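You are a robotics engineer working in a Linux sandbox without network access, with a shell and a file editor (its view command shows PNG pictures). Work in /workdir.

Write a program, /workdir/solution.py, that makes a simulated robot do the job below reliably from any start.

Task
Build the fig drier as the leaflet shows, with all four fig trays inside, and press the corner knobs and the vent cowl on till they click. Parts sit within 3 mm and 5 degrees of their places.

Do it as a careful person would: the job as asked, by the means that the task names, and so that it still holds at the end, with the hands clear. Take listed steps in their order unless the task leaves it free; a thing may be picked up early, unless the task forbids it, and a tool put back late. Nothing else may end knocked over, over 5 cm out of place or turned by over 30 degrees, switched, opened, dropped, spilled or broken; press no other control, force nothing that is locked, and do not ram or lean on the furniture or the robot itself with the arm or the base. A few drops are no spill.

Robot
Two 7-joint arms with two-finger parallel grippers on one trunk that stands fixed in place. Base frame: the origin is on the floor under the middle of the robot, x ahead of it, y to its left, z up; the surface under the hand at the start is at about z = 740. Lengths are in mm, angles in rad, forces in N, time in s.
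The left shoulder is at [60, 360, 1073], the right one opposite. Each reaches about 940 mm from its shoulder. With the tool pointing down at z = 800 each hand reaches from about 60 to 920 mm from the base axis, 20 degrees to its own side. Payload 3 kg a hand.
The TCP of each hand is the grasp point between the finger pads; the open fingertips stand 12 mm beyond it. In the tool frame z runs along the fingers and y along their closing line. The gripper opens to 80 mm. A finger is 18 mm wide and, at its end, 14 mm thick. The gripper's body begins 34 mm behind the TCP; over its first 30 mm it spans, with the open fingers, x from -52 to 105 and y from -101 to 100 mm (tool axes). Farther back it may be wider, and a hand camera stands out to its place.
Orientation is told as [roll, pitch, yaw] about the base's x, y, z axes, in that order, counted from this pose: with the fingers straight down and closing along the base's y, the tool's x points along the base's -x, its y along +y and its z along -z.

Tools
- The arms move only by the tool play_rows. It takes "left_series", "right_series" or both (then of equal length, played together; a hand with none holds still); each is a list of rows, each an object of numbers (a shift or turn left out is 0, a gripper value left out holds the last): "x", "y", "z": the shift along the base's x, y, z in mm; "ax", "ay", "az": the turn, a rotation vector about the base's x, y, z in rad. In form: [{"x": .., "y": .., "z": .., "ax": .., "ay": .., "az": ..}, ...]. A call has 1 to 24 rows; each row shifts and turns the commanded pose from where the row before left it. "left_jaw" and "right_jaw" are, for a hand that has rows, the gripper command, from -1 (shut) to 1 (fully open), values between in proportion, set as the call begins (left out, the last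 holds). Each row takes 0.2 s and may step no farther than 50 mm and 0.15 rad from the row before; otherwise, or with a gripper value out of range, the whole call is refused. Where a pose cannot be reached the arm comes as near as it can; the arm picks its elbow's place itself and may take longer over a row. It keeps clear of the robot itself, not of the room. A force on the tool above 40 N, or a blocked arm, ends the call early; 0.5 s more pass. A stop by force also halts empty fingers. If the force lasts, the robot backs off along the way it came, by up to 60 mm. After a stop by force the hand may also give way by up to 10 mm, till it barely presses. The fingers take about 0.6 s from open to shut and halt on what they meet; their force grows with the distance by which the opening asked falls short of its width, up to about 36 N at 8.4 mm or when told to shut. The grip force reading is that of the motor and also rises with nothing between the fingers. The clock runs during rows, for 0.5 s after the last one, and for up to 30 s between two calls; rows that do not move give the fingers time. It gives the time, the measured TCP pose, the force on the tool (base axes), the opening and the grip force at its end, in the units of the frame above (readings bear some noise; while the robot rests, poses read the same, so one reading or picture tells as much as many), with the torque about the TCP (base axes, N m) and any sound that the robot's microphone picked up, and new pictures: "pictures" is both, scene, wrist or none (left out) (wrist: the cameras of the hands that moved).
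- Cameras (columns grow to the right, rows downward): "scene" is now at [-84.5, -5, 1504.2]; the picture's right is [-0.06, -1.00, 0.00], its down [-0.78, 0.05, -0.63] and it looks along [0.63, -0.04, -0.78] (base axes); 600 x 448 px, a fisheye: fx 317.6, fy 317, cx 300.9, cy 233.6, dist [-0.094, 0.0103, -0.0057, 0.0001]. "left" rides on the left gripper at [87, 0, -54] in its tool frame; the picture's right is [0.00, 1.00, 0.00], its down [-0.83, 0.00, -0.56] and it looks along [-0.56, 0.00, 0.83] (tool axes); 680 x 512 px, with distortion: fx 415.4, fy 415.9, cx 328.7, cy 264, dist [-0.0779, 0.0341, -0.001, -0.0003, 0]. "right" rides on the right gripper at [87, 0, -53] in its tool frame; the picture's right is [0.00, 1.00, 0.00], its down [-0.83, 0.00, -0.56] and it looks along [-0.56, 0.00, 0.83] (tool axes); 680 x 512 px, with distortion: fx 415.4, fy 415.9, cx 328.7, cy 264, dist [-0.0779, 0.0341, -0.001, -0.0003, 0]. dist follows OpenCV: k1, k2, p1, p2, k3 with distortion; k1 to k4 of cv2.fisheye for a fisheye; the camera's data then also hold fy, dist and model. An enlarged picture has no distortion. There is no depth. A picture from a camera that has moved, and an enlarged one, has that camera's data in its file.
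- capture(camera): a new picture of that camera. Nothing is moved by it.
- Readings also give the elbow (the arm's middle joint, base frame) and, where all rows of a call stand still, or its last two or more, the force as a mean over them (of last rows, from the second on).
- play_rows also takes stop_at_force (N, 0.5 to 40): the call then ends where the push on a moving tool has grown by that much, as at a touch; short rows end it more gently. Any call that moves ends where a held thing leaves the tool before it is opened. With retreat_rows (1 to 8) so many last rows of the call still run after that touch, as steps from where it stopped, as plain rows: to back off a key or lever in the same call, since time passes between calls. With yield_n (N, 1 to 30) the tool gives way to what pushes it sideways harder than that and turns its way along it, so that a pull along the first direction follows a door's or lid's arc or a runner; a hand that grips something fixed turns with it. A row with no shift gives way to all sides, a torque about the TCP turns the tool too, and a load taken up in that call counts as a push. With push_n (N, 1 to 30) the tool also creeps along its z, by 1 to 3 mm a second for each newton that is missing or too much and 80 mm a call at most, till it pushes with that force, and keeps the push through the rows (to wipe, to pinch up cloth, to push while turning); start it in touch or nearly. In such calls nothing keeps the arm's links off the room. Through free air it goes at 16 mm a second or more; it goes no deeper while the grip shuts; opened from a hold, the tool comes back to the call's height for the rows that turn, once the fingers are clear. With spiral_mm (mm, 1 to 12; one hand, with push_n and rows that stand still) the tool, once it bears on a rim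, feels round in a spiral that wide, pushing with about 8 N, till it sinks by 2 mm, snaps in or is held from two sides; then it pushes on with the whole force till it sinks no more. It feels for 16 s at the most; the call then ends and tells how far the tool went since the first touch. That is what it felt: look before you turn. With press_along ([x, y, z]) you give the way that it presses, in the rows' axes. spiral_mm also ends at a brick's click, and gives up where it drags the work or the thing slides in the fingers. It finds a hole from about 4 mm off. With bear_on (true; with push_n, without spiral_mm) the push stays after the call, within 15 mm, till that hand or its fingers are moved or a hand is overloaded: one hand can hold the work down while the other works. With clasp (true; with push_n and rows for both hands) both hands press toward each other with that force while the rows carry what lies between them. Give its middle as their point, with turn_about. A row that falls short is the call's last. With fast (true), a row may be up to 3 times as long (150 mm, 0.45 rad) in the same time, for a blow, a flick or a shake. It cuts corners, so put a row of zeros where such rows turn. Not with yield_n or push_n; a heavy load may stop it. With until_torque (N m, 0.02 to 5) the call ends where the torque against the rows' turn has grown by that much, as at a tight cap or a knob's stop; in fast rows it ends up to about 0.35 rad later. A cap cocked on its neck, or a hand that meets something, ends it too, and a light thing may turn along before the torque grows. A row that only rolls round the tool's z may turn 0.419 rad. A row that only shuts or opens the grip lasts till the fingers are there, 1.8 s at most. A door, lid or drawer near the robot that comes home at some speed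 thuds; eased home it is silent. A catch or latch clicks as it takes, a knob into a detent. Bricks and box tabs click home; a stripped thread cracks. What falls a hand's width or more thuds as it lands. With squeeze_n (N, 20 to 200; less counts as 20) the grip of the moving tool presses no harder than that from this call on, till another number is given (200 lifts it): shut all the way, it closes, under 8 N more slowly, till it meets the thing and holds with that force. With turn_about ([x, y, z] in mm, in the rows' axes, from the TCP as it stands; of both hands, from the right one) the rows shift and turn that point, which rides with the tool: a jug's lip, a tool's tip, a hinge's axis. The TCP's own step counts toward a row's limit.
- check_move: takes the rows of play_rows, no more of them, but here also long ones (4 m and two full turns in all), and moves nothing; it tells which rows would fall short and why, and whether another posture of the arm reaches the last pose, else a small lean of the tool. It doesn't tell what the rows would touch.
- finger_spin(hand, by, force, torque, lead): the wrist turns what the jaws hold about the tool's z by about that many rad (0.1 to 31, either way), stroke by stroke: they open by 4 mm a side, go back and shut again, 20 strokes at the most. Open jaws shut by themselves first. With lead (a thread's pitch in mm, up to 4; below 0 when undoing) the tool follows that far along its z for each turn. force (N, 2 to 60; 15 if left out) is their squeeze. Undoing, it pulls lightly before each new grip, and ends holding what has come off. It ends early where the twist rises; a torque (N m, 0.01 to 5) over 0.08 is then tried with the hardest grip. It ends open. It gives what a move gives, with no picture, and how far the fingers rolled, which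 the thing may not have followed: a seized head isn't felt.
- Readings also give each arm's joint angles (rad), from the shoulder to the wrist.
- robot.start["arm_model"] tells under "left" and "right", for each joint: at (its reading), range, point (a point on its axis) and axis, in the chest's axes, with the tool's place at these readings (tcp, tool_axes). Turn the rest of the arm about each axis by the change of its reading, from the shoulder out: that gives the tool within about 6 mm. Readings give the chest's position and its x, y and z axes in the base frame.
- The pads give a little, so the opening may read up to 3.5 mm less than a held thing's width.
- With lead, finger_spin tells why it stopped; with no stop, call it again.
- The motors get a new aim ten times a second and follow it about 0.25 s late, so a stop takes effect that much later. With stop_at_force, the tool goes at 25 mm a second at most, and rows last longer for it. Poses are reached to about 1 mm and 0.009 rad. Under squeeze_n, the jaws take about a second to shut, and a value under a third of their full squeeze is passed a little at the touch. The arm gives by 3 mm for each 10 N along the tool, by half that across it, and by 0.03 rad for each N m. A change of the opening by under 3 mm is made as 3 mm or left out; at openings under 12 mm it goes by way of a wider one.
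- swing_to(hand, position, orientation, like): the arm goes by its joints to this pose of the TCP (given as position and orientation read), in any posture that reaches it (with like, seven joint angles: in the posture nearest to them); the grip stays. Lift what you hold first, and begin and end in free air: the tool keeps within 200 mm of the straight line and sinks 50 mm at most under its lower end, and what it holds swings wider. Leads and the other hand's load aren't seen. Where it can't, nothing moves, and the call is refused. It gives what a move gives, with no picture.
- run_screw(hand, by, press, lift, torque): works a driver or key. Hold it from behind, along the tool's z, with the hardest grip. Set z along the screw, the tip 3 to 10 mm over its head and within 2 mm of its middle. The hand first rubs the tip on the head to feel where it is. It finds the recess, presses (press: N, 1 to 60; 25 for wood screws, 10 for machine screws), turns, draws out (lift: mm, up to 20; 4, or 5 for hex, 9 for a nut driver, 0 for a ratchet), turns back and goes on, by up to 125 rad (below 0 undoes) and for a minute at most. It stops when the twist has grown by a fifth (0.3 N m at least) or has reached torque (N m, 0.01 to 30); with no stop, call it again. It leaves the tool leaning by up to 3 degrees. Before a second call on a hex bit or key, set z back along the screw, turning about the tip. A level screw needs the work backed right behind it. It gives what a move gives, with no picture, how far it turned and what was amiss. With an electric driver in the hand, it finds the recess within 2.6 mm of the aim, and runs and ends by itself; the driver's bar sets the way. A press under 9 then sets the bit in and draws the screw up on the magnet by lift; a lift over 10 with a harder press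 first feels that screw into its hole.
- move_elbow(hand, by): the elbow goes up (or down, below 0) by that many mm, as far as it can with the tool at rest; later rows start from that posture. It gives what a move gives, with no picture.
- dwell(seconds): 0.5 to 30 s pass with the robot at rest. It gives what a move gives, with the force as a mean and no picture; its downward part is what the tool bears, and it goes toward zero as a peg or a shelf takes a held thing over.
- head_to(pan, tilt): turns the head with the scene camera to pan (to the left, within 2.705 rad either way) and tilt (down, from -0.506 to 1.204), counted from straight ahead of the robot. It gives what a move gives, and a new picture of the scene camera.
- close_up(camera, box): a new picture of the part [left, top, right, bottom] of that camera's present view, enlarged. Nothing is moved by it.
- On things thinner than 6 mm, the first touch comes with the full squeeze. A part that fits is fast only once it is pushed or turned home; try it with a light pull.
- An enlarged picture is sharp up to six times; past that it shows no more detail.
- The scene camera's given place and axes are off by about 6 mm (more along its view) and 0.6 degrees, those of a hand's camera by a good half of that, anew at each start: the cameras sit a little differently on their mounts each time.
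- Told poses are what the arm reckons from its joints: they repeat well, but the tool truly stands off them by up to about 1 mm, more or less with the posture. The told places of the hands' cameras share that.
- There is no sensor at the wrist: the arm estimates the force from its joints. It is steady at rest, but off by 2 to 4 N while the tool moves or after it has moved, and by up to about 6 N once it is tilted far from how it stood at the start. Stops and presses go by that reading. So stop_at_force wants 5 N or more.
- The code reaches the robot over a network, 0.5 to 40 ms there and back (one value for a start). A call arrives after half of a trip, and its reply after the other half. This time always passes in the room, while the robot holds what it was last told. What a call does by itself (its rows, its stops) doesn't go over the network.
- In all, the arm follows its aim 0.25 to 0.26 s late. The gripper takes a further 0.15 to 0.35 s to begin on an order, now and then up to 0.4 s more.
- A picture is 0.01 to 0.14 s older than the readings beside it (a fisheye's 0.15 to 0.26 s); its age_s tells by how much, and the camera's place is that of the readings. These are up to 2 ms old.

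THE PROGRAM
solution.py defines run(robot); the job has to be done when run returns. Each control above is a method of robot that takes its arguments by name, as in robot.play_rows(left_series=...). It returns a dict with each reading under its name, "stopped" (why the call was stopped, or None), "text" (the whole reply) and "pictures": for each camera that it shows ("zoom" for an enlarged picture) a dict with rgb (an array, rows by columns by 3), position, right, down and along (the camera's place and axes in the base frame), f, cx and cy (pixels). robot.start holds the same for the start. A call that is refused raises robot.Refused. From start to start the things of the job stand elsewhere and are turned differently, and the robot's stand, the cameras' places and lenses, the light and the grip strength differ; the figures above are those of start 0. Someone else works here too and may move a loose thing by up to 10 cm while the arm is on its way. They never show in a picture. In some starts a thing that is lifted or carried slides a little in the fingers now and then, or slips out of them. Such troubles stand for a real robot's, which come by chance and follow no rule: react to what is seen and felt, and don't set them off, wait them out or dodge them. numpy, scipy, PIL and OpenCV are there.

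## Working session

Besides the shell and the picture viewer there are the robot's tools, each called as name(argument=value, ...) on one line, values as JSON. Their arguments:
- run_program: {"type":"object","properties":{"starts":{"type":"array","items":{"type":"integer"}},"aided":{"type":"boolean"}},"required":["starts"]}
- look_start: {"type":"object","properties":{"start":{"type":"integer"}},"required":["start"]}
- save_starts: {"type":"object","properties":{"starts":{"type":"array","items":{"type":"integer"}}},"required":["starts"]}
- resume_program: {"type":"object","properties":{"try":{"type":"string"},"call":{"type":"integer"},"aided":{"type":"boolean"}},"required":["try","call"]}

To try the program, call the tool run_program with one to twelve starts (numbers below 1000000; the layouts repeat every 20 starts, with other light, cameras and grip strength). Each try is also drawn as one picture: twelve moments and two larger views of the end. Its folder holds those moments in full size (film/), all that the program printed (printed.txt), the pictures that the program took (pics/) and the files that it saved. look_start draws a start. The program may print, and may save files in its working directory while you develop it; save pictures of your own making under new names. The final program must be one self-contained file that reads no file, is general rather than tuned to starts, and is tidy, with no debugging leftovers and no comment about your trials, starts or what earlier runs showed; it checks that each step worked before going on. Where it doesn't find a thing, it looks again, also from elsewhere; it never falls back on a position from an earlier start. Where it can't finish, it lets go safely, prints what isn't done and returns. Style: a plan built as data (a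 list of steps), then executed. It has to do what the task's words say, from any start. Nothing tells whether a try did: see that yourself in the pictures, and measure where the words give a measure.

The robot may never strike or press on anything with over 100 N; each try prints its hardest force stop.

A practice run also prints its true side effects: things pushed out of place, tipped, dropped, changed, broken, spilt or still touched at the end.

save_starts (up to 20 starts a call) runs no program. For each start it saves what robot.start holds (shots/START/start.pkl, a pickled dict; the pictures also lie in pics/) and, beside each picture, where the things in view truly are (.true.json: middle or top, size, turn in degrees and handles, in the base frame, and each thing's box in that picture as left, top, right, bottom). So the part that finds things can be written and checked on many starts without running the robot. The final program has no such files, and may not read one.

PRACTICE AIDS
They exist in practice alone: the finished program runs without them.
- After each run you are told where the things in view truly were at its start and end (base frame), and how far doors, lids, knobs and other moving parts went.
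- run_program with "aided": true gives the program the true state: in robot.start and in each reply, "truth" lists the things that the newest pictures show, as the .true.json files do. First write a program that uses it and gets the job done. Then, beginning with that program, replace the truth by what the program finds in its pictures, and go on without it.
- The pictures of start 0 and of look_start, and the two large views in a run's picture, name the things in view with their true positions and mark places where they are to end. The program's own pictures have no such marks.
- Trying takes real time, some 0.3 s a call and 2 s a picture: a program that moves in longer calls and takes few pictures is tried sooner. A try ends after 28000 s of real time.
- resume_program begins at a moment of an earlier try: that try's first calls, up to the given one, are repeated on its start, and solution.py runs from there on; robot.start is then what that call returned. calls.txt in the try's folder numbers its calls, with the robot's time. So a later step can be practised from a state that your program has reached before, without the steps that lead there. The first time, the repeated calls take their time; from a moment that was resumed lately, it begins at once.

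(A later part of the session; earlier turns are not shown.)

```bash
cd /workdir && for s in 72 73 77; do echo $s; grep -E "harness opens|inspect .* True" runs/048_start$s/log.txt | cut -c1-170 | tail -n +1 | awk 'NR<=7'; done; grep -c . runs/048_start77/log.txt; grep "inspect" runs/048_start77/log.txt | tail -8 | cut -c1-170
```

```text
72
94 !!! harness opens the jaws side frame [829.6 -302.2 920.9]
111 !!! inspect side frame True q [48.7 41.1 39.2 38.9] mid [817.4 -287.9 902.6] tilt 54 true [816.0, -289.0] z838.0 yaw-90.0 tilt54 31s
193 !!! harness opens the jaws side frame [793.5 -119.2 940.7]
219 !!! inspect side frame True q [55.8 55.0 54.7 49.0] mid [787.0 -141.1 773.1] tilt 76 true [786.0, -143.0] z733.0 yaw90.0 tilt76 21s
258 !!! inspect side frame True q [47.2 46.8 43.3 43.2] mid [786.4 -141.5 773.9] tilt 76 true [786.0, -143.0] z733.0 yaw90.0 tilt76 23s
285 !!! inspect side frame True q [46.4 41.9 38.8 36.8] mid [786.0 -142.6 773.8] tilt 76 true [786.0, -143.0] z733.0 yaw90.0 tilt76 19s
322 !!! inspect side frame True q [55.3 51.0 51.0 49.7] mid [785.8 -141.3 773.1] tilt 76 true [786.0, -143.0] z733.0 yaw90.0 tilt76 20s
73
95 !!! harness opens the jaws side frame [833.6 -291.0 854.0]
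112 !!! inspect side frame True q [61.2 60.2 39.5 36.7] mid [834.1 -283.4 832.6] tilt 0 true [835.0, -283.0] z748.0 yaw-90.0 tilt0 26s
138 !!! inspect side frame True q [59.6 59.4 45.5 37.3] mid [833.2 -283.8 832.8] tilt 0 true [835.0, -284.0] z748.0 yaw-90.0 tilt0 23s
237 !!! harness opens the jaws fly screen [801.9 -168.1 907.6]
476 !!! inspect fly screen True q [43.2 43.2 41.6 41.6] mid [631.1 -139.8 782.6] tilt 90 true [626.0, -148.0] z748.0 yaw95.0 tilt90 24s
707 !!! harness opens the jaws fly screen [762.1 -128.7 818.2]
733 !!! inspect fly screen True q [47.5 47.0 46.2 44.6] mid [741.7 -95.7 828.1] tilt 21 true [743.0, -97.0] z762.0 yaw29.0 tilt21 16s
77
123 !!! harness opens the jaws side frame [811.8 0.6 891.0]
203 !!! inspect side frame True q [52.6 50.4 35.4 31.6] mid [805.2 104.8 773.1] tilt 90 true [806.0, 103.0] z758.0 yaw100.0 tilt90 29s
283 !!! inspect side frame True q [60.3 59.6 43.6 42.3] mid [727.3 -82.5 823.5] tilt 91 true [728.0, -84.0] z741.0 yaw-177.0 tilt91 25s
368 !!! harness opens the jaws side frame [800.0 -38.3 919.7]
647
640 !!! inspect side frame False q [21.4 20.6 19.4 19.2] mid [639.5 105.5 802.8] tilt 139 true [600.0, 32.0] z744.0 yaw-92.0 tilt0 26s
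653   views inspect 2 from call 649 [921.5 -37.6 830.3]
653 !!! inspect side frame False q [28.3 25.2 24.7 24.1] mid [932.9 -29.5 816.4] tilt 82 true [986.0, -21.0] z740.0 yaw95.0 tilt90 13s
670   views inspect 7 from call 653 [605.0 -3.9 833.1]
670 !!! inspect side frame False q [34.5 33.4 29.9 27.9] mid [599.6 24.2 826.0] tilt 173 true [600.0, 32.0] z744.0 yaw-92.0 tilt0 32s
678   views inspect 3 from call 670 [894.0 -25.3 849.2]
678 !!! inspect side frame False q [24.1 22.3 21.9 21.6] mid [878.3 -31.7 827.9] tilt 44 true [986.0, -21.0] z740.0 yaw95.0 tilt90 18s
678   views inspect 0 from call 678 [945.7 -18.2 812.2]
```

```bash
cd /workdir && wc -l src/*.py && cat dev/mk.sh
```

```text
   107 src/10_geometry.py
   169 src/20_shapes.py
   194 src/30_vision.py
   222 src/40_finding.py
   188 src/50_kinds.py
   217 src/60_arm.py
   130 src/70_bench.py
   330 src/72_scout.py
   248 src/75_handler.py
   433 src/80_builder.py
    45 src/90_plan.py
  2283 total
#!/bin/bash
# usage: [DROPS="dict(frame=.5,screen=.5,tray=.2,roof=.3,knob=.3,cowl=.5,most=4,rows=(2,30))"] [SEED=n] mk.sh [stop step] [state file]   |  mk.sh final
cd /workdir
if [ "$1" = final ]; then cat src/*.py > solution.py; else
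( cat src/*.py dev/trace.py; echo "STOP, DROPS, SEED = ${1:-99}, ${DROPS:-None}, ${SEED:-0}"; if [ -n "$2" ]; then echo "RESUME = '/workdir/$2'"; else echo "RESUME = None"; fi ) > solution.py; fi
python3 -m py_compile solution.py && rm -rf __pycache__
```

```bash
cd /workdir && cat src/10_geometry.py src/20_shapes.py src/50_kinds.py
```

```text
"""Builds the fig drier as its leaflet shows. Lengths are in mm, angles in rad."""
import itertools
import math
from dataclasses import dataclass, field
from functools import cached_property, lru_cache

import cv2
import numpy as np
from scipy import ndimage
from scipy.optimize import least_squares
from scipy.spatial.transform import Rotation

# ---------------------------------------------------------------- poses

IDENTITY = np.eye(4)
UP = np.array([0.0, 0.0, 1.0])
QUARTER = math.pi / 2


def motion(step):
    """The pose of a shift and a rotation vector."""
    result = np.eye(4)
    result[:3, :3] = Rotation.from_rotvec(step[3:6]).as_matrix()
    result[:3, 3] = step[:3]
    return result


def step_of(pose):
    """The shift and the rotation vector of a pose."""
    return np.r_[pose[:3, 3], Rotation.from_matrix(pose[:3, :3]).as_rotvec()]


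def at(x=0.0, y=0.0, z=0.0, yaw=0.0):
    cos, sin = math.cos(yaw), math.sin(yaw)
    return np.array([[cos, -sin, 0.0, x], [sin, cos, 0.0, y], [0.0, 0.0, 1.0, z], [0.0, 0.0, 0.0, 1.0]])


def pitched(angle):
    return motion([0.0, 0.0, 0.0, 0.0, angle, 0.0])


def rolled(angle):
    return motion([0.0, 0.0, 0.0, angle, 0.0, 0.0])


def raised(pose, height):
    return at(z=height) @ pose


def backed(pose, distance):
    """The pose shifted along its own z."""
    return pose @ at(z=distance)


def unit(vector):
    return vector / np.linalg.norm(vector)


def inverse(pose):
    return np.linalg.inv(pose)


def moved(pose, points):
    return np.asarray(points, float) @ pose[:3, :3].T + pose[:3, 3]


def yaw_of(pose):
    """The turn about z that is left when the pose is set upright the shortest way."""
    return math.atan2(pose[1, 0] - pose[0, 1], pose[0, 0] + pose[1, 1])


def tilt_of(pose):
    return math.acos(max(-1.0, min(1.0, pose[2, 2])))


def upright(pose, z=None):
    return at(pose[0, 3], pose[1, 3], pose[2, 3] if z is None else z, yaw_of(pose))


def wrapped(angle, period=2 * math.pi):
    return (angle + period / 2) % period - period / 2


def apart(one, other):
    """The level distance between two poses."""
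    return float(np.linalg.norm(one[:2, 3] - other[:2, 3]))


def misfit_of(pose, goal):
    """The distance and the angle between two poses."""
    step = step_of(inverse(goal) @ pose)
    return np.linalg.norm(step.reshape(2, 3), axis=1)


def turns(count):
    return np.arange(count) * 2 * math.pi / count


def circle(radius, z, count=8):
    return [(radius * math.cos(turn), radius * math.sin(turn), z) for turn in turns(count)]


def both(*values):
    """Every combination of signs of the values."""
    return list(itertools.product(*[(value, -value) for value in values]))


# ---------------------------------------------------------------- shapes


def box(x0, x1, y0, y1, z0, z1):
    return np.sort([[x0, y0, z0], [x1, y1, z1]], axis=0).astype(float)


class Shape:
    """Boxes, upright rods (x, y, z0, z1, radius), level rings (x, y, z, radius) and edgeless meshes."""

    def __init__(self, boxes=(), rods=(), rings=(), meshes=(), step=4.0):
        self.boxes, self.rods = [*boxes, *meshes], list(rods)
        points, ways = [np.zeros((0, 3))], [np.zeros((0, 3))]
        for low, high in boxes:
            for axis in range(3):
                length = high[axis] - low[axis]
                count = int(max(3, length / step)) if length > 3 else 0
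                for u, v in itertools.product((low, high), repeat=2):
                    line = np.zeros((count, 3))
                    line[:, axis] = np.linspace(low[axis], high[axis], count + 2)[1:-1]
                    line[:, axis - 1], line[:, axis - 2] = u[axis - 1], v[axis - 2]
                    points.append(line)
                    ways.append(np.tile(np.eye(3)[axis], (count, 1)))
        for x, y, z, radius in rings:
            turn = turns(int(max(20, 2.5 * radius)))
            points.append([x, y, z] + radius * np.c_[np.cos(turn), np.sin(turn), 0 * turn])
            ways.append(np.c_[-np.sin(turn), np.cos(turn), 0 * turn])
        self.points, self.ways = np.vstack(points), np.vstack(ways)

    @staticmethod
    def joined(members, edgeless=()):
        """One shape of several (shape, pose), each turned by whole quarters at most."""
        whole = Shape()
        for shape, pose in (*members, *edgeless):
            whole.boxes += [np.sort(moved(pose, corners), axis=0) for corners in shape.boxes]
        for shape, pose in members:
            whole.rods += [(*moved(pose, (x, y, z0)), z1 + pose[2, 3], radius) for x, y, z0, z1, radius in shape.rods]
            whole.points = np.vstack([whole.points, moved(pose, shape.points)])
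            whole.ways = np.vstack([whole.ways, shape.ways @ pose[:3, :3].T])
        return whole

    @cached_property
    def skin(self):
        """Points all over the surface."""
        points = [np.zeros((0, 3))]
        for low, high in self.boxes:
            grid = np.array(list(itertools.product(*map(np.linspace, low, high, 2 + (high - low).astype(int) // 8))))
            points.append(grid[((grid == low) | (grid == high)).any(1)])
        for x, y, z0, z1, radius in self.rods:
            points += [np.add(circle(share * radius, z, 16), (x, y, 0))
                       for share, z in ((0.5, z0), (1, z0), (1, (z0 + z1) / 2), (1, z1), (0.5, z1))]
        return np.vstack(points)

    @cached_property
    def bounds(self):
        return np.array([self.skin.min(0), self.skin.max(0)])

    def lowest(self, pose):
        return float((self.skin @ pose[2, :3]).min() + pose[2, 3])

    def gap(self, points):
        """How far the nearest of the points lies outside the shape's level outline."""
        return float((np.abs(points[..., :2]) - np.abs(self.bounds[:, :2]).max(0)).max(-1).min())

    def share_of(self, points):
        """The share of the points that lies well within the boxes."""
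        return float(np.any([((points > low + 1.5) & (points < high - 1.5)).all(1) for low, high in self.boxes], axis=0).mean())

    def spans(self, origins, rays, margin):
        """For each box and rod, after how many of their lengths the rays enter it and leave it."""
        origins, rays = np.atleast_2d(origins).T.copy(), np.atleast_2d(rays).T.copy()
        rays[np.abs(rays) < 1e-6] = 1e-6
        for low, high in self.boxes:
            a, b = (low[:, None] - margin - origins) / rays, (high[:, None] + margin - origins) / rays
            yield np.minimum(a, b).max(0), np.maximum(a, b).min(0)
        for x, y, z0, z1, radius in self.rods:
            offset = origins[:2] - [[x], [y]]
            square = (rays[:2] ** 2).sum(0)
            middle = -(rays[:2] * offset).sum(0) / square
            half = np.sqrt(np.maximum(middle ** 2 - ((offset ** 2).sum(0) - (radius + margin) ** 2) / square, 0))
            a, b = (z0 - margin - origins[2]) / rays[2], (z1 + margin - origins[2]) / rays[2]
            yield np.maximum(middle - half, np.minimum(a, b)), np.minimum(middle + half, np.maximum(a, b))

    def depth(self, eye, points, margin=-0.03):
        """The share of the way from the eye to each point after which the shape is met (all in its own frame)."""
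        nearest = np.full(len(points), np.inf)
        for enter, leave in self.spans(eye, points - eye, margin):
            nearest = np.where((enter < leave) & (leave > 0), np.minimum(nearest, enter), nearest)
        return nearest

    def escape(self, pose, way, points, margin):
        """How far the shape has to go that way from a pose until it is past all of the points."""
        back = inverse(pose)
        return max(float(leave[enter < leave].max(initial=0.0))
                   for enter, leave in self.spans(moved(back, points), -back[:3, :3] @ way, margin))

    def edges(self, eye):
        """Points on the edges that show from the eye, and the edges' directions there."""
        points, ways = [self.points], [self.ways]
        for x, y, z0, z1, radius in self.rods:
            distance = math.hypot(eye[0] - x, eye[1] - y)
            if distance > 1.5 * radius and z1 - z0 > 5:
                heights = np.linspace(z0, z1, 10)[1:-1]
                for side in (1, -1):
                    turn = math.atan2(eye[1] - y, eye[0] - x) + side * math.acos(radius / distance)
                    points.append([(x + radius * math.cos(turn), y + radius * math.sin(turn), z) for z in heights])
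                    ways.append(np.tile([0.0, 0.0, 1.0], (len(heights), 1)))
        points, ways = np.vstack(points), np.vstack(ways)
        shown = self.depth(eye, points) >= 1
        return points[shown], ways[shown]


# Every part has its origin in the middle of the face that it stands on. The drier is as wide as
# the base's x and opens along its y. A side frame's x points into the drier.
POST_X, POST_Y = 84.0, 68.0
GROOVE_Y = 67.1
RUNNER_TOPS = (16.0, 48.0, 80.0, 112.0)
BASE_HEIGHT, FRAME_HEIGHT, SCREEN_HEIGHT, TRAY_HEIGHT, ROOF_HEIGHT = 18.0, 141.7, 140.0, 18.0, 8.0
PEG_BELOW, PEG_ABOVE = 14.0, 18.2
TRAY_DEPTH, TRAY_WALL = 121.0, 7.0
COLLAR_TOP, SPIGOT = 24.0, 10.0
FIGS = [(0.0, 0.0)] + [(x, y) for x in (42.0, -42.0) for y in (34.0, 0.0, -34.0)]

BASE = Shape(boxes=[box(-108, 108, -90, 90, 0, BASE_HEIGHT), box(-60, 60, -52, 52, 17, 18.4)],
             rings=[(x, y, BASE_HEIGHT, 4.85) for x, y in both(POST_X, POST_Y)])
FRAME = Shape(
    boxes=[box(-8, 8, -56, 56, 128, FRAME_HEIGHT)]
    + [box(x0, x1, side * y0, side * y1, 0, FRAME_HEIGHT) for side in (1, -1)
       for x0, x1, y0, y1 in ((-8, 6, 56, 80), (6, 12, 56, 62.4), (6, 12, 71.8, 80))]
    + [box(12, 21, -60, 60, top - 6, top - 0.2) for top in RUNNER_TOPS]
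    + [box(-2, 12, -56, 56, top - 6, top + 5.6) for top in RUNNER_TOPS],
    rods=[(0, y, z0, z1, 4.5) for y in (POST_Y, -POST_Y)
          for z0, z1 in ((FRAME_HEIGHT, FRAME_HEIGHT + PEG_ABOVE - 3), (3 - PEG_BELOW, 0))],
    rings=[(0, y, FRAME_HEIGHT + PEG_ABOVE, 2.95) for y in (POST_Y, -POST_Y)],
    meshes=[box(-3, -2, -56, 56, 0, 128)], step=5.0)
SCREEN = Shape(boxes=[box(-4, 4, side * 64, side * 77, 0, SCREEN_HEIGHT) for side in (1, -1)]
               + [box(-4, 4, -64, 64, z, z + 13) for z in (0, SCREEN_HEIGHT - 13)],
               meshes=[box(-0.5, 0.5, -64, 64, 13, SCREEN_HEIGHT - 13)], step=3.0)
TRAY = Shape(boxes=[box(side * 63, side * 70, -60.5, 60.5, 0, TRAY_HEIGHT) for side in (1, -1)]
             + [box(-63, 63, side * 53.5, side * 60.5, 0, TRAY_HEIGHT) for side in (1, -1)],
             rings=[(x, y, 15.6, 16.0) for x, y in FIGS], meshes=[box(-63, 63, -53.5, 53.5, 0, 1)])
ROOF = Shape(boxes=[box(-100, 100, -83, 83, 0, ROOF_HEIGHT)], rods=[(0, 0, ROOF_HEIGHT, COLLAR_TOP, 18.0)],
             rings=[(x, y, ROOF_HEIGHT, 5.25) for x, y in both(POST_X, POST_Y)]
             + [(0, 0, COLLAR_TOP, 18.0), (0, 0, COLLAR_TOP, 13.0)])
KNOB = Shape(rods=[(0, 0, 0, 15.7, 10.85), (0, 0, 15.7, 19.8, 6.4)],
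             rings=[(0, 0, 0, 10.85), (0, 0, 0, 4.85), (0, 0, 15.7, 10.85), (0, 0, 19.8, 6.5)])
COWL = Shape(rods=[(0, 0, 0, 10, 12.0), (0, 0, 10, 23.4, 17.5), (0, 0, 23.4, 26.7, 21.0), (0, 0, 31, 35, 3.0)],
             rings=[(0, 0, 0, 12.0), (0, 0, 10, 17.5), (0, 0, 23.4, 21.0), (0, 0, 26.7, 21.0)])
RACK = Shape(boxes=[box(-105, 101, -89, 89, 0, 22)])
SLOTTED_RACK = Shape(meshes=[box(x0, x1, -89, 89, 0, 22) for x0, x1 in ((-105, -30), (-20, 20), (30, 101))])
FRAMES_IN_RACK = (at(-85.5, 0, 22), at(75.5, 0, 22, math.pi))
SCREENS_IN_RACK = (at(-25, 0, 5), at(25, 0, 5))
FULL_RACK = Shape.joined([(RACK, IDENTITY)] + [(FRAME, pose) for pose in FRAMES_IN_RACK]
                         + [(SCREEN, pose) for pose in SCREENS_IN_RACK])
WHOLE_DRIER = Shape(meshes=[box(-104, 104, -87, 87, 0, 188)])
TABLE = Shape(boxes=[box(0, 700, -650, 650, -30, 0)], step=8.0)
FINGERTIP = 12.0    # beyond the grasp point
FINGER_BACK = 55.5  # from the grasp point to the back of a fully open finger


@lru_cache(maxsize=None)
def hand_shape(opening):
    """The gripper about its grasp point: z is up the fingers, y across them, the camera is at -x."""
    fingers = [box(-half, half, side * opening / 2, side * (opening / 2 + thickness), z0, z1) for side in (1, -1)
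               for half, thickness, z0, z1 in ((9, 14, -FINGERTIP, 2), (10, 20, 2, 14), (11, 26, 14, 34))]
    return Shape(meshes=fingers + [box(-32, 32, -101, 101, 34, 100), box(-105, 52, -17, 17, 36, 80),
                                   box(-48, 48, -48, 48, 100, 260), box(-35, 35, -88, 0, 95, 140)])


# ---------------------------------------------------------------- the parts of the kit

CLEAR_SIGHT = 0.42


@dataclass(eq=False)
class Grip:
    """A way to hold a part."""
    pose: np.ndarray          # the hand's, in the part's frame
    width: float              # between the fingers
    opening: int              # of the fingers as they come to it
    seats: bool = False       # whether the part can be built in from it
    pinch: bool = False       # whether just the fingertips get hold
    rough: np.ndarray = None  # how the part lay, if it is only to be set down like that elsewhere
    sway: float = 0.0         # by which the hand is rolled as it comes; the part then swings into line with it
    cost: float = 0.0

    @property
    def coming(self):
        return self.pose @ rolled(self.sway)


@dataclass(eq=False)
class Kind:
    """How a kind of part looks, how it is held and how it goes in."""
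    name: str
    count: int
    shape: Shape
    marks: list = None                           # its colours, if it stands on the table
    core: list = None                            # and those by which it is found when it has fallen
    flips: list = field(default_factory=lambda: [IDENTITY])  # turns that leave the latter much the same
    spins: int = 2                               # in how many turns about its z it is just the same
    spacing: float = 150.0                       # how near two of them can lie
    grips: list = field(default_factory=list)
    play: tuple = (3.0, 0.8, 3.0, 0.02, 0.05, 0.01)  # in the fingers, along and about the hand's axes
    entries: list = field(default_factory=list)  # ways into its seat: its poses, counted from the seat
    hover: np.ndarray = field(default_factory=lambda: at(z=12))  # where it waits, counted from the way's start
    last: np.ndarray = field(default_factory=at)  # its pose as it is let go, counted from the seat
    clear_sight: float = CLEAR_SIGHT             # the least agreement in a hand's camera
    least_agreement: float = 0.25                # and in a search
    least_merit: float = 0.1
    room: float = 10.0                           # that it needs beside the drier to be picked up

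    def __post_init__(self):
        body = Shape(meshes=hand_shape(80).boxes[6:])
        self.grips = [grip for grip in self.grips if not body.escape(grip.pose, grip.pose[:3, 2], self.shape.skin, 3.0)]

    @property
    def round(self):
        return self.spins > 4

    @property
    def middle(self):
        return self.shape.bounds.mean(0)

    @property
    def top(self):
        """The middle of the face by which it is pressed down."""
        return UP * self.shape.skin[np.abs(self.shape.skin[:, :2]).max(1) < 20, 2].max()

    def spun(self, pose):
        return [pose @ at(yaw=turn) for turn in turns(self.spins)]

    def flipped(self, pose):
        """Poses about the same middle that are easily taken for this one."""
        centre = pose @ at(*self.middle)
        centre = at(*centre[:3, 3]) if self.round else centre @ inverse(self.flips[0])
        return [centre @ flip @ at(*-self.middle) for flip in self.flips]


def leaning(grips, seating=0.0):
    """The grips, and the same with the hand leaning about the fingers' closing line, which gives more reach."""
    return grips + [Grip(backed(grip.pose, 6 * size) @ pitched(lean), grip.width, grip.opening,
                         seats=size <= seating, cost=grip.cost + 200 * size)
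                    for size in (0.1, 0.2, 0.3, 0.4, 0.5) for lean in (size, -size) for grip in grips]


def round_grips(height, reach, width):
    """Across the axis at this height, from straight above to straight below."""
    return [Grip(backed(at(z=height) @ pitched(lean), reach + min(3.5, 6 * abs(lean))), width, width + 20,
                 seats=abs(lean) < 0.31, cost=200 * abs(lean)) for lean in 0.15 * np.arange(-20, 22)]


def rail_grips(offsets, height, width, seating=0.0):
    """Across the top rail, from its middle toward the camera's end."""
    return leaning([Grip(at(0, side * offset, height, -side * QUARTER), width, width + 22, seats=True, cost=2 * offset)
                    for offset in offsets for side in (1, -1)], seating)


def side_grips(x, y, width):
    """Across the thickness of an upright side: to take it from the other hand, or from where it leans on something."""
    def across(heights, spare, cost):
        return [Grip(at(x, side * y, z) @ rolled(-side * QUARTER) @ at(yaw=yaw), width, width + spare, cost=cost)
                for z in heights for side in (1, -1) for yaw in (QUARTER, -QUARTER)]

    return across((40, 70), 26, 100) + leaning(across((45, 70, 95), 12, 250))


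def pinches(face, x, bars):
    """Across bars (y, z, width, whether upright) from the face toward +x or -x, with the fingertips at x."""
    return [Grip(backed(at(x, y, z) @ pitched(face * QUARTER), FINGERTIP) @ at(yaw=turn + QUARTER * (not standing)),
                 width, width + 14, pinch=True, cost=200 + 0.3 * math.hypot(y, z - 70))
            for y, z, width, standing in bars for turn in (0, math.pi)]


def straight_entry(height, depth):
    return [[at(z=height + 3), at(z=height - depth)]]


def leaning_entry(side):
    """A screen has no chamfer: one corner dips into its groove, then the edge, then the screen is set upright."""
    return [at(side * across, along, FRAME_HEIGHT - depth) @ motion([0, 0, 0, -rake, side * lean, 0]) @ at(-4 * side, -77)
            for across, along, depth, lean, rake in ((2.0, 75.0, -3.0, 0.2, 0.03), (2.0, 75.0, 2.0, 0.2, 0.03),
                                                     (2.0, 78.2, 2.0, 0.2, 0.03), (2.0, 78.2, 2.0, 0.2, 0.0),
                                                     (4.7, 78.0, 2.5, 0.2, 0.0), (4.7, 77.5, 4.5, 0.1, 0.0),
                                                     (4.2, 77.0, 8.0, 0.0, 0.0))]


def toppled(*tilts):
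    return [IDENTITY, pitched(math.pi)] + [at(yaw=yaw) @ pitched(tilt) for tilt in tilts for yaw in turns(10)]


FLAT_FLIPS = [pitched(QUARTER) @ rolled(roll) @ at(yaw=yaw) for roll in turns(4) for yaw in turns(2)]
TRAY_GRIPS = leaning([Grip(at(0, 57, 17, yaw), TRAY_WALL, 28, seats=True) for yaw in (0, math.pi)]) \
    + [Grip(at(0, 57, 17 + 14 * sway, yaw), TRAY_WALL, 22, sway=-sway * math.cos(yaw), cost=400 * sway)
       for sway in (0.1, 0.2, 0.3) for yaw in (0, math.pi)]
PEG_GRIPS = leaning([Grip(at(0, y, FRAME_HEIGHT + FINGERTIP + 1.5, yaw), 9, 23, seats=True, cost=500)
                     for y in (POST_Y, -POST_Y) for yaw in (0, math.pi)], 0.4)
FRAME_GRIPS = (rail_grips((20, 40), 136, 16, 0.4) + side_grips(2, 78, 20) + PEG_GRIPS
               + pinches(-1, -3.5, [(y, z, 24, True) for y in (68, -68) for z in (30, 70, 110)] + [(0, 135, 14, False)])
               + pinches(1, 13, [(y, z, 38, False) for y in (0, 35, -35) for z in (29, 61, 93)]))
SCREEN_BARS = [(y, z, 13, True) for y in (70.5, -70.5) for z in (30, 70, 110)] \
    + [(y, z, 13, False) for y in (0, 40, -40) for z in (6.5, 133.5)]
SCREEN_GRIPS = rail_grips((0, 15, 30), 140, 8) + side_grips(0, 77, 8) + pinches(1, 1.5, SCREEN_BARS)
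ROUND_PLAY = (1.0, 0.8, 1.5, 0.005, 0.03, 0.005)

BASES = Kind("drier base", 1, BASE, BASE_MARKS, BASE_MARKS[:4])
RACKS = Kind("rack", 1, RACK, RACK_MARKS, least_agreement=0.1, least_merit=0.04)
ROOFS = Kind("drier roof", 1, ROOF, ROOF_MARKS, ROOF_MARKS[:2] + ROOF_MARKS[3:], [IDENTITY, at(yaw=QUARTER)],
             grips=leaning([Grip(at(z=22.5, yaw=yaw), 36, 60, seats=True) for yaw in (0, QUARTER)]),
             play=(1.0, 0.8, 2.0, 0.02, 0.05, 0.05), entries=straight_entry(PEG_ABOVE, 6))
TRAYS = Kind("fig tray", 4, TRAY, TRAY_MARKS, TRAY_CORE, [IDENTITY, at(yaw=QUARTER)], spacing=100, grips=TRAY_GRIPS,
             play=(3.0, 0.8, 3.0, 0.05, 0.05, 0.02), entries=[[at(y=152, z=4), at(y=112, z=4)]],
             hover=at(y=22, z=12), last=at(y=42))
KNOBS = Kind("corner knob", 4, KNOB, KNOB_MARKS, KNOB_CORE, toppled(QUARTER, 2.45), 24, 24, round_grips(10, 5, 22),
             ROUND_PLAY, straight_entry(PEG_ABOVE - ROOF_HEIGHT, 5), clear_sight=0.3, least_merit=0.2, room=55)
COWLS = Kind("vent cowl", 1, COWL, COWL_MARKS, COWL_CORE, toppled(0.5, 1.2, 2.7), 24, 40, round_grips(25, 3, 42),
             ROUND_PLAY, straight_entry(SPIGOT, 5), clear_sight=0.3, least_merit=0.12, room=45)
FRAMES = Kind("side frame", 2, FRAME, None, FRAME_CORE, FLAT_FLIPS, 1, grips=FRAME_GRIPS,
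              entries=straight_entry(PEG_BELOW, 6))
SCREENS = Kind("fly screen", 2, SCREEN, None, SCREEN_CORE, FLAT_FLIPS[:4:2], grips=SCREEN_GRIPS,
               entries=[leaning_entry(1), leaning_entry(-1)])
LARGE, SMALL = (ROOFS, BASES, RACKS, TRAYS), (KNOBS, COWLS)

# Where the parts belong, in the base's frame; its +y is the front.
EAVES = BASE_HEIGHT + FRAME_HEIGHT
NEAR_SEAT, FAR_SEAT = at(-POST_X, 0, BASE_HEIGHT), at(POST_X, 0, BASE_HEIGHT, math.pi)
BACK_SEAT, FRONT_SEAT = (at(0, y, BASE_HEIGHT, QUARTER) for y in (-GROOVE_Y, GROOVE_Y))
TRAY_SEATS = [at(z=BASE_HEIGHT + top) for top in RUNNER_TOPS]
ROOF_SEAT = at(z=EAVES)
KNOB_SEATS = [at(x, y, EAVES + ROOF_HEIGHT) for x, y in both(POST_X, POST_Y)]
COWL_SEAT = at(z=EAVES + COLLAR_TOP - SPIGOT)
SEATS = {FRAMES: [NEAR_SEAT, FAR_SEAT], SCREENS: [BACK_SEAT, FRONT_SEAT], TRAYS: TRAY_SEATS, ROOFS: [ROOF_SEAT],
         KNOBS: KNOB_SEATS, COWLS: [COWL_SEAT], BASES: []}


@dataclass(eq=False)
class Part:
    """A part with its last known pose."""
    kind: Kind
    pose: np.ndarray
    holder: object = None     # the rack or the base that it sits in
    seat: np.ndarray = None   # its pose on that holder
    lost: bool = False        # it is no longer at its pose and has to be looked for
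    stray: bool = False       # it was lost and may lie any way up
    doubts: int = 0           # how often it was not to be had at its pose
    searches: int = 0         # how often it was looked for in vain
    clicked: bool = False

    def points(self):
        return moved(self.pose, self.kind.shape.skin)

    def note(self, pose):
        """Notes a new pose, turned as like the old one as the part's symmetry allows."""
        turn = yaw_of(inverse(pose) @ self.pose)
        self.pose = pose @ at(yaw=turn if self.kind.round else turn - wrapped(turn, 2 * math.pi / self.kind.spins))
```

```bash
cd /workdir && cat src/60_arm.py src/70_bench.py
```

```text
# ---------------------------------------------------------------- an arm with its hand and camera

HAND_TO_WRIST, WRIST_OFFSET, ARM_LENGTH = 210.0, 88.0, 719.0
ROLL_MIDDLE, ROLL_RANGE, MOST_TILT = 0.785, 2.65, 1.2
LEAST_TURN = 0.006  # the arm follows neither smaller turns nor shifts of less than a whole millimetre
MOST_ROWS = 24
PLAIN_POSTURE = [0.0, 0.0, 0.0, 2.3, 0.0, 1.0]


class Setback(Exception):
    """Something did not work out; the step may be tried again."""


def row_of(step):
    return dict(zip(("x", "y", "z", "ax", "ay", "az"), map(float, step)))


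def rows_through(poses):
    return [row_of([*(after - before)[:3, 3], *step_of(after @ inverse(before))[3:]])
            for before, after in zip(poses, poses[1:])]


class Arm:
    def __init__(self, robot, name, side):
        self.robot, self.name, self.side = robot, name, side
        self.shoulder = np.array([60.0, 360.0 * side, 1073.0])
        self.rest = at(330, 620 * side, 1050)
        self.read(robot.start)
        self.lens = View(robot.start["pictures"][name])
        self.mount = inverse(self.pose) @ self.lens.told
        self.mount_error = self.posture_error = IDENTITY
        self.load = self.grip = self.lie = None  # the held part, the grip on it and its pose in the hand
        self.tries = 0                           # at seating it from that grip
        self.mate = None
        self.clicked = False

    def read(self, reply):
        self.reply = reply
        self.pose = at(*reply[self.name + "_position"])
        self.pose[:3, :3] = Rotation.from_euler("xyz", reply[self.name + "_orientation"]).as_matrix()
        self.opening = reply[self.name + "_width"]
        self.force = np.array(reply[self.name + "_wrist_force"])

    # What the arm can reach

    def wrist(self, pose):
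        flange = moved(pose, (0, 0, HAND_TO_WRIST))
        outward = flange - self.shoulder
        return flange - WRIST_OFFSET * unit(outward - pose[:3, 2] * (outward @ pose[:3, 2]))

    def forearm_gap(self, pose, points):
        """How far the nearest of the points is from the forearm, which bulges to the left at the wrist."""
        wrist = self.wrist(pose)
        along = unit(self.shoulder - wrist)
        gaps = []
        for aside, length, radius in ((0, 380, 58), (78, 60, 52)):
            offsets = points - wrist - aside * unit(np.cross(along, pose[:3, 2]))
            gaps.append(np.linalg.norm(offsets - np.clip(offsets @ along, 0, length)[:, None] * along, axis=1) - radius)
        return float(np.min(gaps, initial=np.inf))

    def slack(self, pose):
        """How much farther the arm could stretch."""
        return ARM_LENGTH - float(np.linalg.norm(self.wrist(pose) - self.shoulder))

    def easy_yaw(self, pose):
        """The yaw at which the last joint is in the middle of its range."""
        x, y = pose[:2, 3] - self.shoulder[:2]
        return math.atan2(y, x) - self.side * ROLL_MIDDLE

    def roll(self, pose):
        return wrapped(yaw_of(pose) - self.easy_yaw(pose))

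    def strain(self, pose):
        """How awkward a pose is: best the hand is upright, faces away from the shoulder and has reach to spare."""
        return 8 * abs(self.roll(pose) - self.side * ROLL_MIDDLE) + 60 * tilt_of(pose) - min(self.slack(pose), 25)

    def reaches(self, pose, spare=6.0):
        tilt, (x, y) = tilt_of(pose), unit(pose[:2, 3] - self.shoulder[:2])
        most_roll = ROLL_RANGE - 0.15 * tilt - 0.5 * abs(x * pose[1, 2] - y * pose[0, 2])
        return tilt < MOST_TILT and abs(self.roll(pose)) < most_roll and self.slack(pose) > spare

    def within_reach(self, pose):
        for _ in range(3):
            pose = at(*(max(0.0, 3.0 - self.slack(pose)) * unit(self.shoulder[:2] - pose[:2, 3]))) @ pose
        return pose

    # Moving

    def way(self, start, goal, stride, turn=0.14):
        """Evenly spaced poses after start up to goal, turning the way that the last joint allows."""
        ends = []
        for pose in (start, goal):
            yaw = self.easy_yaw(pose) + self.roll(pose)
            ends.append(np.r_[step_of(pose @ at(yaw=-yaw)), yaw])
        change = ends[1] - ends[0]
        count = math.ceil(max(np.linalg.norm(change[:3]) / stride, (np.linalg.norm(change[3:6]) + abs(change[6])) / turn, 1))
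        return [self.within_reach(motion(step) @ at(yaw=step[6])) for step in np.linspace(*ends, count + 1)[1:]]

    def play(self, rows, **options):
        """Plays the rows; returns why they were stopped, if they were."""
        self.posture_error = IDENTITY
        for first in range(0, len(rows), MOST_ROWS):
            self.read(self.robot.play_rows(**{self.name + "_series": rows[first:first + MOST_ROWS]}, **options))
            self.clicked |= any(sound in str(self.reply.get("heard")) for sound in ("snap", "click"))
            for arm in (self, self.mate):
                arm.check_load(self.reply)
            if self.reply["stopped"]:
                return self.reply["stopped"]
        return None

    def check_load(self, reply):
        if self.load and (reply[self.name + "_width"] < min(self.grip.width - 4, 15)
                          or f"({self.name} hand): the held thing left" in str(reply["stopped"])):
            self.read(reply)
            self.load.lost = True
            raise Setback(f"the {self.let_go().kind.name} slipped out of the fingers")

    def move(self, *goals, start=None, stride=40.0, **options):
        """Goes through the goals, or, given a start, makes the steps that would lead from there through them."""
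        poses = [self.pose if start is None else start]
        for goal in goals:
            poses += self.way(poses[-1], goal, stride)
        return self.play(rows_through(poses), **options)

    def go(self, *goals, stride=40.0):
        """A move through free air."""
        stopped = self.move(*goals, stride=stride)
        if stopped:
            raise Setback(f"the {self.name} arm was {stopped}")

    def lift(self, height, stride=10.0):
        self.go(raised(self.pose, height), stride=stride)

    def feel(self, shift, force=7.0, stride=3.0):
        """A slow shift that ends at a touch; returns whether it did."""
        return bool(self.move(at(*shift) @ self.pose, stride=stride, stop_at_force=force))

    def press(self, force):
        """Presses down step by step, up to this force or a click; returns by how much the aim was lowered."""
        self.clicked, rest, travel = False, self.force[2], 0.0
        while not self.clicked and self.force[2] - rest < force and travel < 1.5 * force:
            travel += 3.0
            if self.play([{"z": -1.0}] * 3):
                break
        return travel

    def settle(self, goal, point=(0.0, 0.0, 0.0)):
        """Goes to the goal and corrects the pose until a point of the hand is where the goal has it."""
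        self.go(goal, stride=20.0)
        for may_turn in (True, True, False, False):
            turn = step_of(goal @ inverse(self.pose))[3:]
            turn *= may_turn * (np.abs(turn) > LEAST_TURN)
            lever = moved(motion([0, 0, 0, *turn]), self.pose[:3, :3] @ point)
            shift = np.round(0.85 * (moved(goal, point) - self.pose[:3, 3] - lever))
            if not (turn.any() or shift.any()):
                return
            self.play([row_of([*shift, *turn])])

    def raise_elbow(self):
        """Brings an elbow that has sunk to one side back up, so that the forearm comes down from above."""
        sideways = unit(np.cross(UP, self.wrist(self.pose) - self.shoulder))
        if abs((self.reply[self.name + "_elbow"] - self.shoulder) @ sideways) > 120:
            self.read(self.robot.move_elbow(hand=self.name, by=200))

    def untwist(self):
        """Swings the arm, far from everything, back into its plain posture if its upper arm has twisted."""
        joints = list(self.reply[self.name + "_joint angles"])
        if abs(joints[2]) > 0.8:
            try:
                self.read(self.robot.swing_to(hand=self.name, position=self.reply[self.name + "_position"],
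                                              orientation=self.reply[self.name + "_orientation"],
                                              like=PLAIN_POSTURE + joints[6:]))
            except self.robot.Refused:
                self.raise_elbow()

    def set_jaws(self, opening):
        if abs(opening - self.opening) > 2:
            self.play([{"x": 0.0}] * 2, **{self.name + "_jaw": opening / 40.0 - 1.0})

    def grasp(self, part, grip):
        """Shuts the fingers on a part; returns whether they have it."""
        self.set_jaws(0)
        if abs(self.opening - grip.width) < (4 if grip.rough is None else 10):
            self.load, self.grip, self.lie, self.tries = part, grip, inverse(grip.pose), 0
            part.holder, part.doubts = None, 0
            return True
        self.set_jaws(grip.opening)
        return False

    def held(self):
        """The pose of the part in the hand."""
        return self.pose @ self.lie

    def let_go(self):
        part, self.load = self.load, None
        part.pose = self.held()
        self.set_jaws(self.grip.opening)
        return part

    def body(self):
        return hand_shape(round(self.opening))

    # Looking

    def looking_at(self, point, distance, yaw, pitch=0.0):
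        """The hand's pose that has a point before its camera, well below the fingers in the picture."""
        turned = at(yaw=yaw) @ pitched(pitch)
        return at(*(point - moved(turned @ self.mount, distance * np.array([0.0, -0.17, 0.985])))) @ turned

    def look(self, points):
        """An enlarged picture of these points."""
        error = self.mount_error @ self.posture_error
        self.lens.pose = self.pose @ self.mount @ error
        picture = self.robot.close_up(camera=self.name, box=self.lens.box_around(points))["pictures"]["zoom"]
        return View(picture, error, [(Shape(meshes=self.body().boxes[:6]), self.pose), (self.mate.body(), self.mate.pose)])


# ---------------------------------------------------------------- the table and what is on it

TABLE_Z = 740.0
AREA = np.array([[505.0, -720.0], [940.0, 720.0]])  # where parts may lie; behind it stands the leaflet
EMPTY_HEIGHT, LOAD_HEIGHT, BERTH = 220.0, 45.0, 25.0  # over the table, and from what stands on it


def around(pose, radius, height=0.0):
    return moved(upright(pose), circle(radius, 0.0, 12) + circle(radius, height, 12))


def surroundings(shape, pose, margin):
    """The corners of a box that holds the shape with a margin."""
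    return moved(pose, list(itertools.product(*(shape.bounds + [[-margin], [margin]]).T)))


class Bench:
    """Knows where the parts are and moves the hands among them."""

    def __init__(self, robot):
        self.robot = robot
        self.arms = self.right, self.left = Arm(robot, "right", -1), Arm(robot, "left", 1)
        self.right.mate, self.left.mate = self.left, self.right
        self.parts = []
        self.table_z = TABLE_Z
        self.building = False

    def all_of(self, kind):
        return [part for part in self.parts if part.kind is kind]

    @property
    def base(self):
        return self.all_of(BASES)[0]

    def standing(self, *but):
        return [part for part in self.parts if part not in (*but, self.left.load, self.right.load)]

    def nearer_arm(self, part):
        return max(self.arms, key=lambda arm: arm.slack(part.pose))

    def is_on_table(self, part):
        return part.kind.marks and abs(part.pose[2, 3] - self.table_z) < 4 and tilt_of(part.pose) < 0.06

    def assembly(self, holder):
        """The base or the rack with all that sits in it. Trays lie too loosely to be measured by."""
        members = [(part.kind.shape, part.seat) for part in self.parts if part.holder is holder]
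        return Shape.joined([(holder.kind.shape, IDENTITY)] + [member for member in members if member[0] is not TRAY],
                            [member for member in members if member[0] is TRAY])

    def put_at(self, holder, pose):
        holder.pose = pose
        for part in self.parts:
            if part.holder is holder:
                part.note(pose @ part.seat)

    def obstacles(self, *but):
        return np.vstack([np.zeros((0, 3))] + [part.points() for part in self.standing(*but)])

    def is_clear(self, arm, pose, opening, points, margin=3.0):
        """Whether the hand can come down to just before a pose, and from there along its fingers into it."""
        hand = hand_shape(opening)
        if hand.lowest(pose) < self.table_z:
            return False
        points = points[np.abs(points - pose[:3, 3]).max(1) < 450]
        return not (arm.forearm_gap(pose, points) < margin + 2 or hand.escape(backed(pose, 35), UP, points, margin)
                    or hand.escape(backed(pose, margin - 0.5), pose[:3, 2], points, margin))

    def can_go(self, *moves):
        """Whether the joints allow some (arm, pose), one after the other; if a hand leans much, the robot is asked."""
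        if all(tilt_of(goal) < 0.55 for _, goal in moves):
            return True
        poses = {arm: [arm.pose] for arm in self.arms}
        for arm, goal in moves:
            way = arm.way(arm.pose, backed(goal, 80), 300.0, 0.8) + [goal]
            poses[arm] += way
            poses[arm.mate] += poses[arm.mate][-1:] * len(way)
        return "fall short" not in self.robot.check_move(**{arm.name + "_series": rows_through(poses[arm])
                                                            for arm in self.arms})["text"]

    def headroom(self, bodies, height):
        """How far some (shape, pose) have to rise to be this high over the table and over all that stands on it."""
        points = self.obstacles()
        points = points[points[:, 2] > self.table_z + height - BERTH]
        return max(max(self.table_z + height - shape.lowest(pose), shape.escape(pose, UP, points, BERTH))
                   for shape, pose in bodies)

    def overhead(self, arm, pose):
        """The pose straight above this one in which the hand, and its load, keep clear of everything."""
        load = [(arm.load.kind.shape, pose @ arm.lie)] if arm.load else []
        return raised(pose, self.headroom([(arm.body(), pose), *load], LOAD_HEIGHT if load else EMPTY_HEIGHT))

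    def cross(self, arm, goal):
        """Up, across and down to the goal. A load is carried no higher than it has to be."""
        level = min(arm.pose[2, 3], goal[2, 3])
        poses = [raised(pose, level - pose[2, 3]) for pose in (arm.pose, *arm.way(arm.pose, goal, 38.0))]
        heights = ndimage.maximum_filter1d([self.overhead(arm, pose)[2, 3] for pose in poses], 3)
        if arm.load:
            heights[[0, -1]] = np.maximum(heights[[0, -1]], (arm.pose[2, 3], goal[2, 3]))
        else:
            heights = np.maximum(heights, np.linspace(arm.pose[2, 3], goal[2, 3], len(poses)))
        heights = np.minimum(np.maximum.accumulate(heights), np.maximum.accumulate(heights[::-1])[::-1])
        arm.go(*(raised(pose, height - level) for pose, height in zip(poses, heights)))
        arm.raise_elbow()
        if arm.pose[2, 3] > goal[2, 3] + 2:
            arm.go(goal)

    def post(self, arm):
        """The pose from which an idle hand watches the drier."""
        return arm.looking_at(moved(self.base.pose, (0, 0, 150)), 520, -1.0 * arm.side, -0.45)

    def withdraw(self, arm, place):
        if misfit_of(arm.pose, place)[0] > 40:
            self.cross(arm, place)
            arm.untwist()

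    def travel(self, arm, goal):
        """Goes to the goal, the other hand having withdrawn."""
        mate = arm.mate
        watches = self.building and mate.side * (self.post(mate)[1, 3] - goal[1, 3]) > 120
        self.withdraw(mate, self.post(mate) if watches else mate.rest)
        if apart(arm.pose, goal) < 30 and misfit_of(arm.pose, goal)[1] < 0.15:
            arm.go(goal)
        else:
            self.cross(arm, goal)

    def park(self):
        for arm in sorted(self.arms, key=lambda arm: -arm.side * arm.pose[1, 3]):
            self.withdraw(arm, arm.rest)
```

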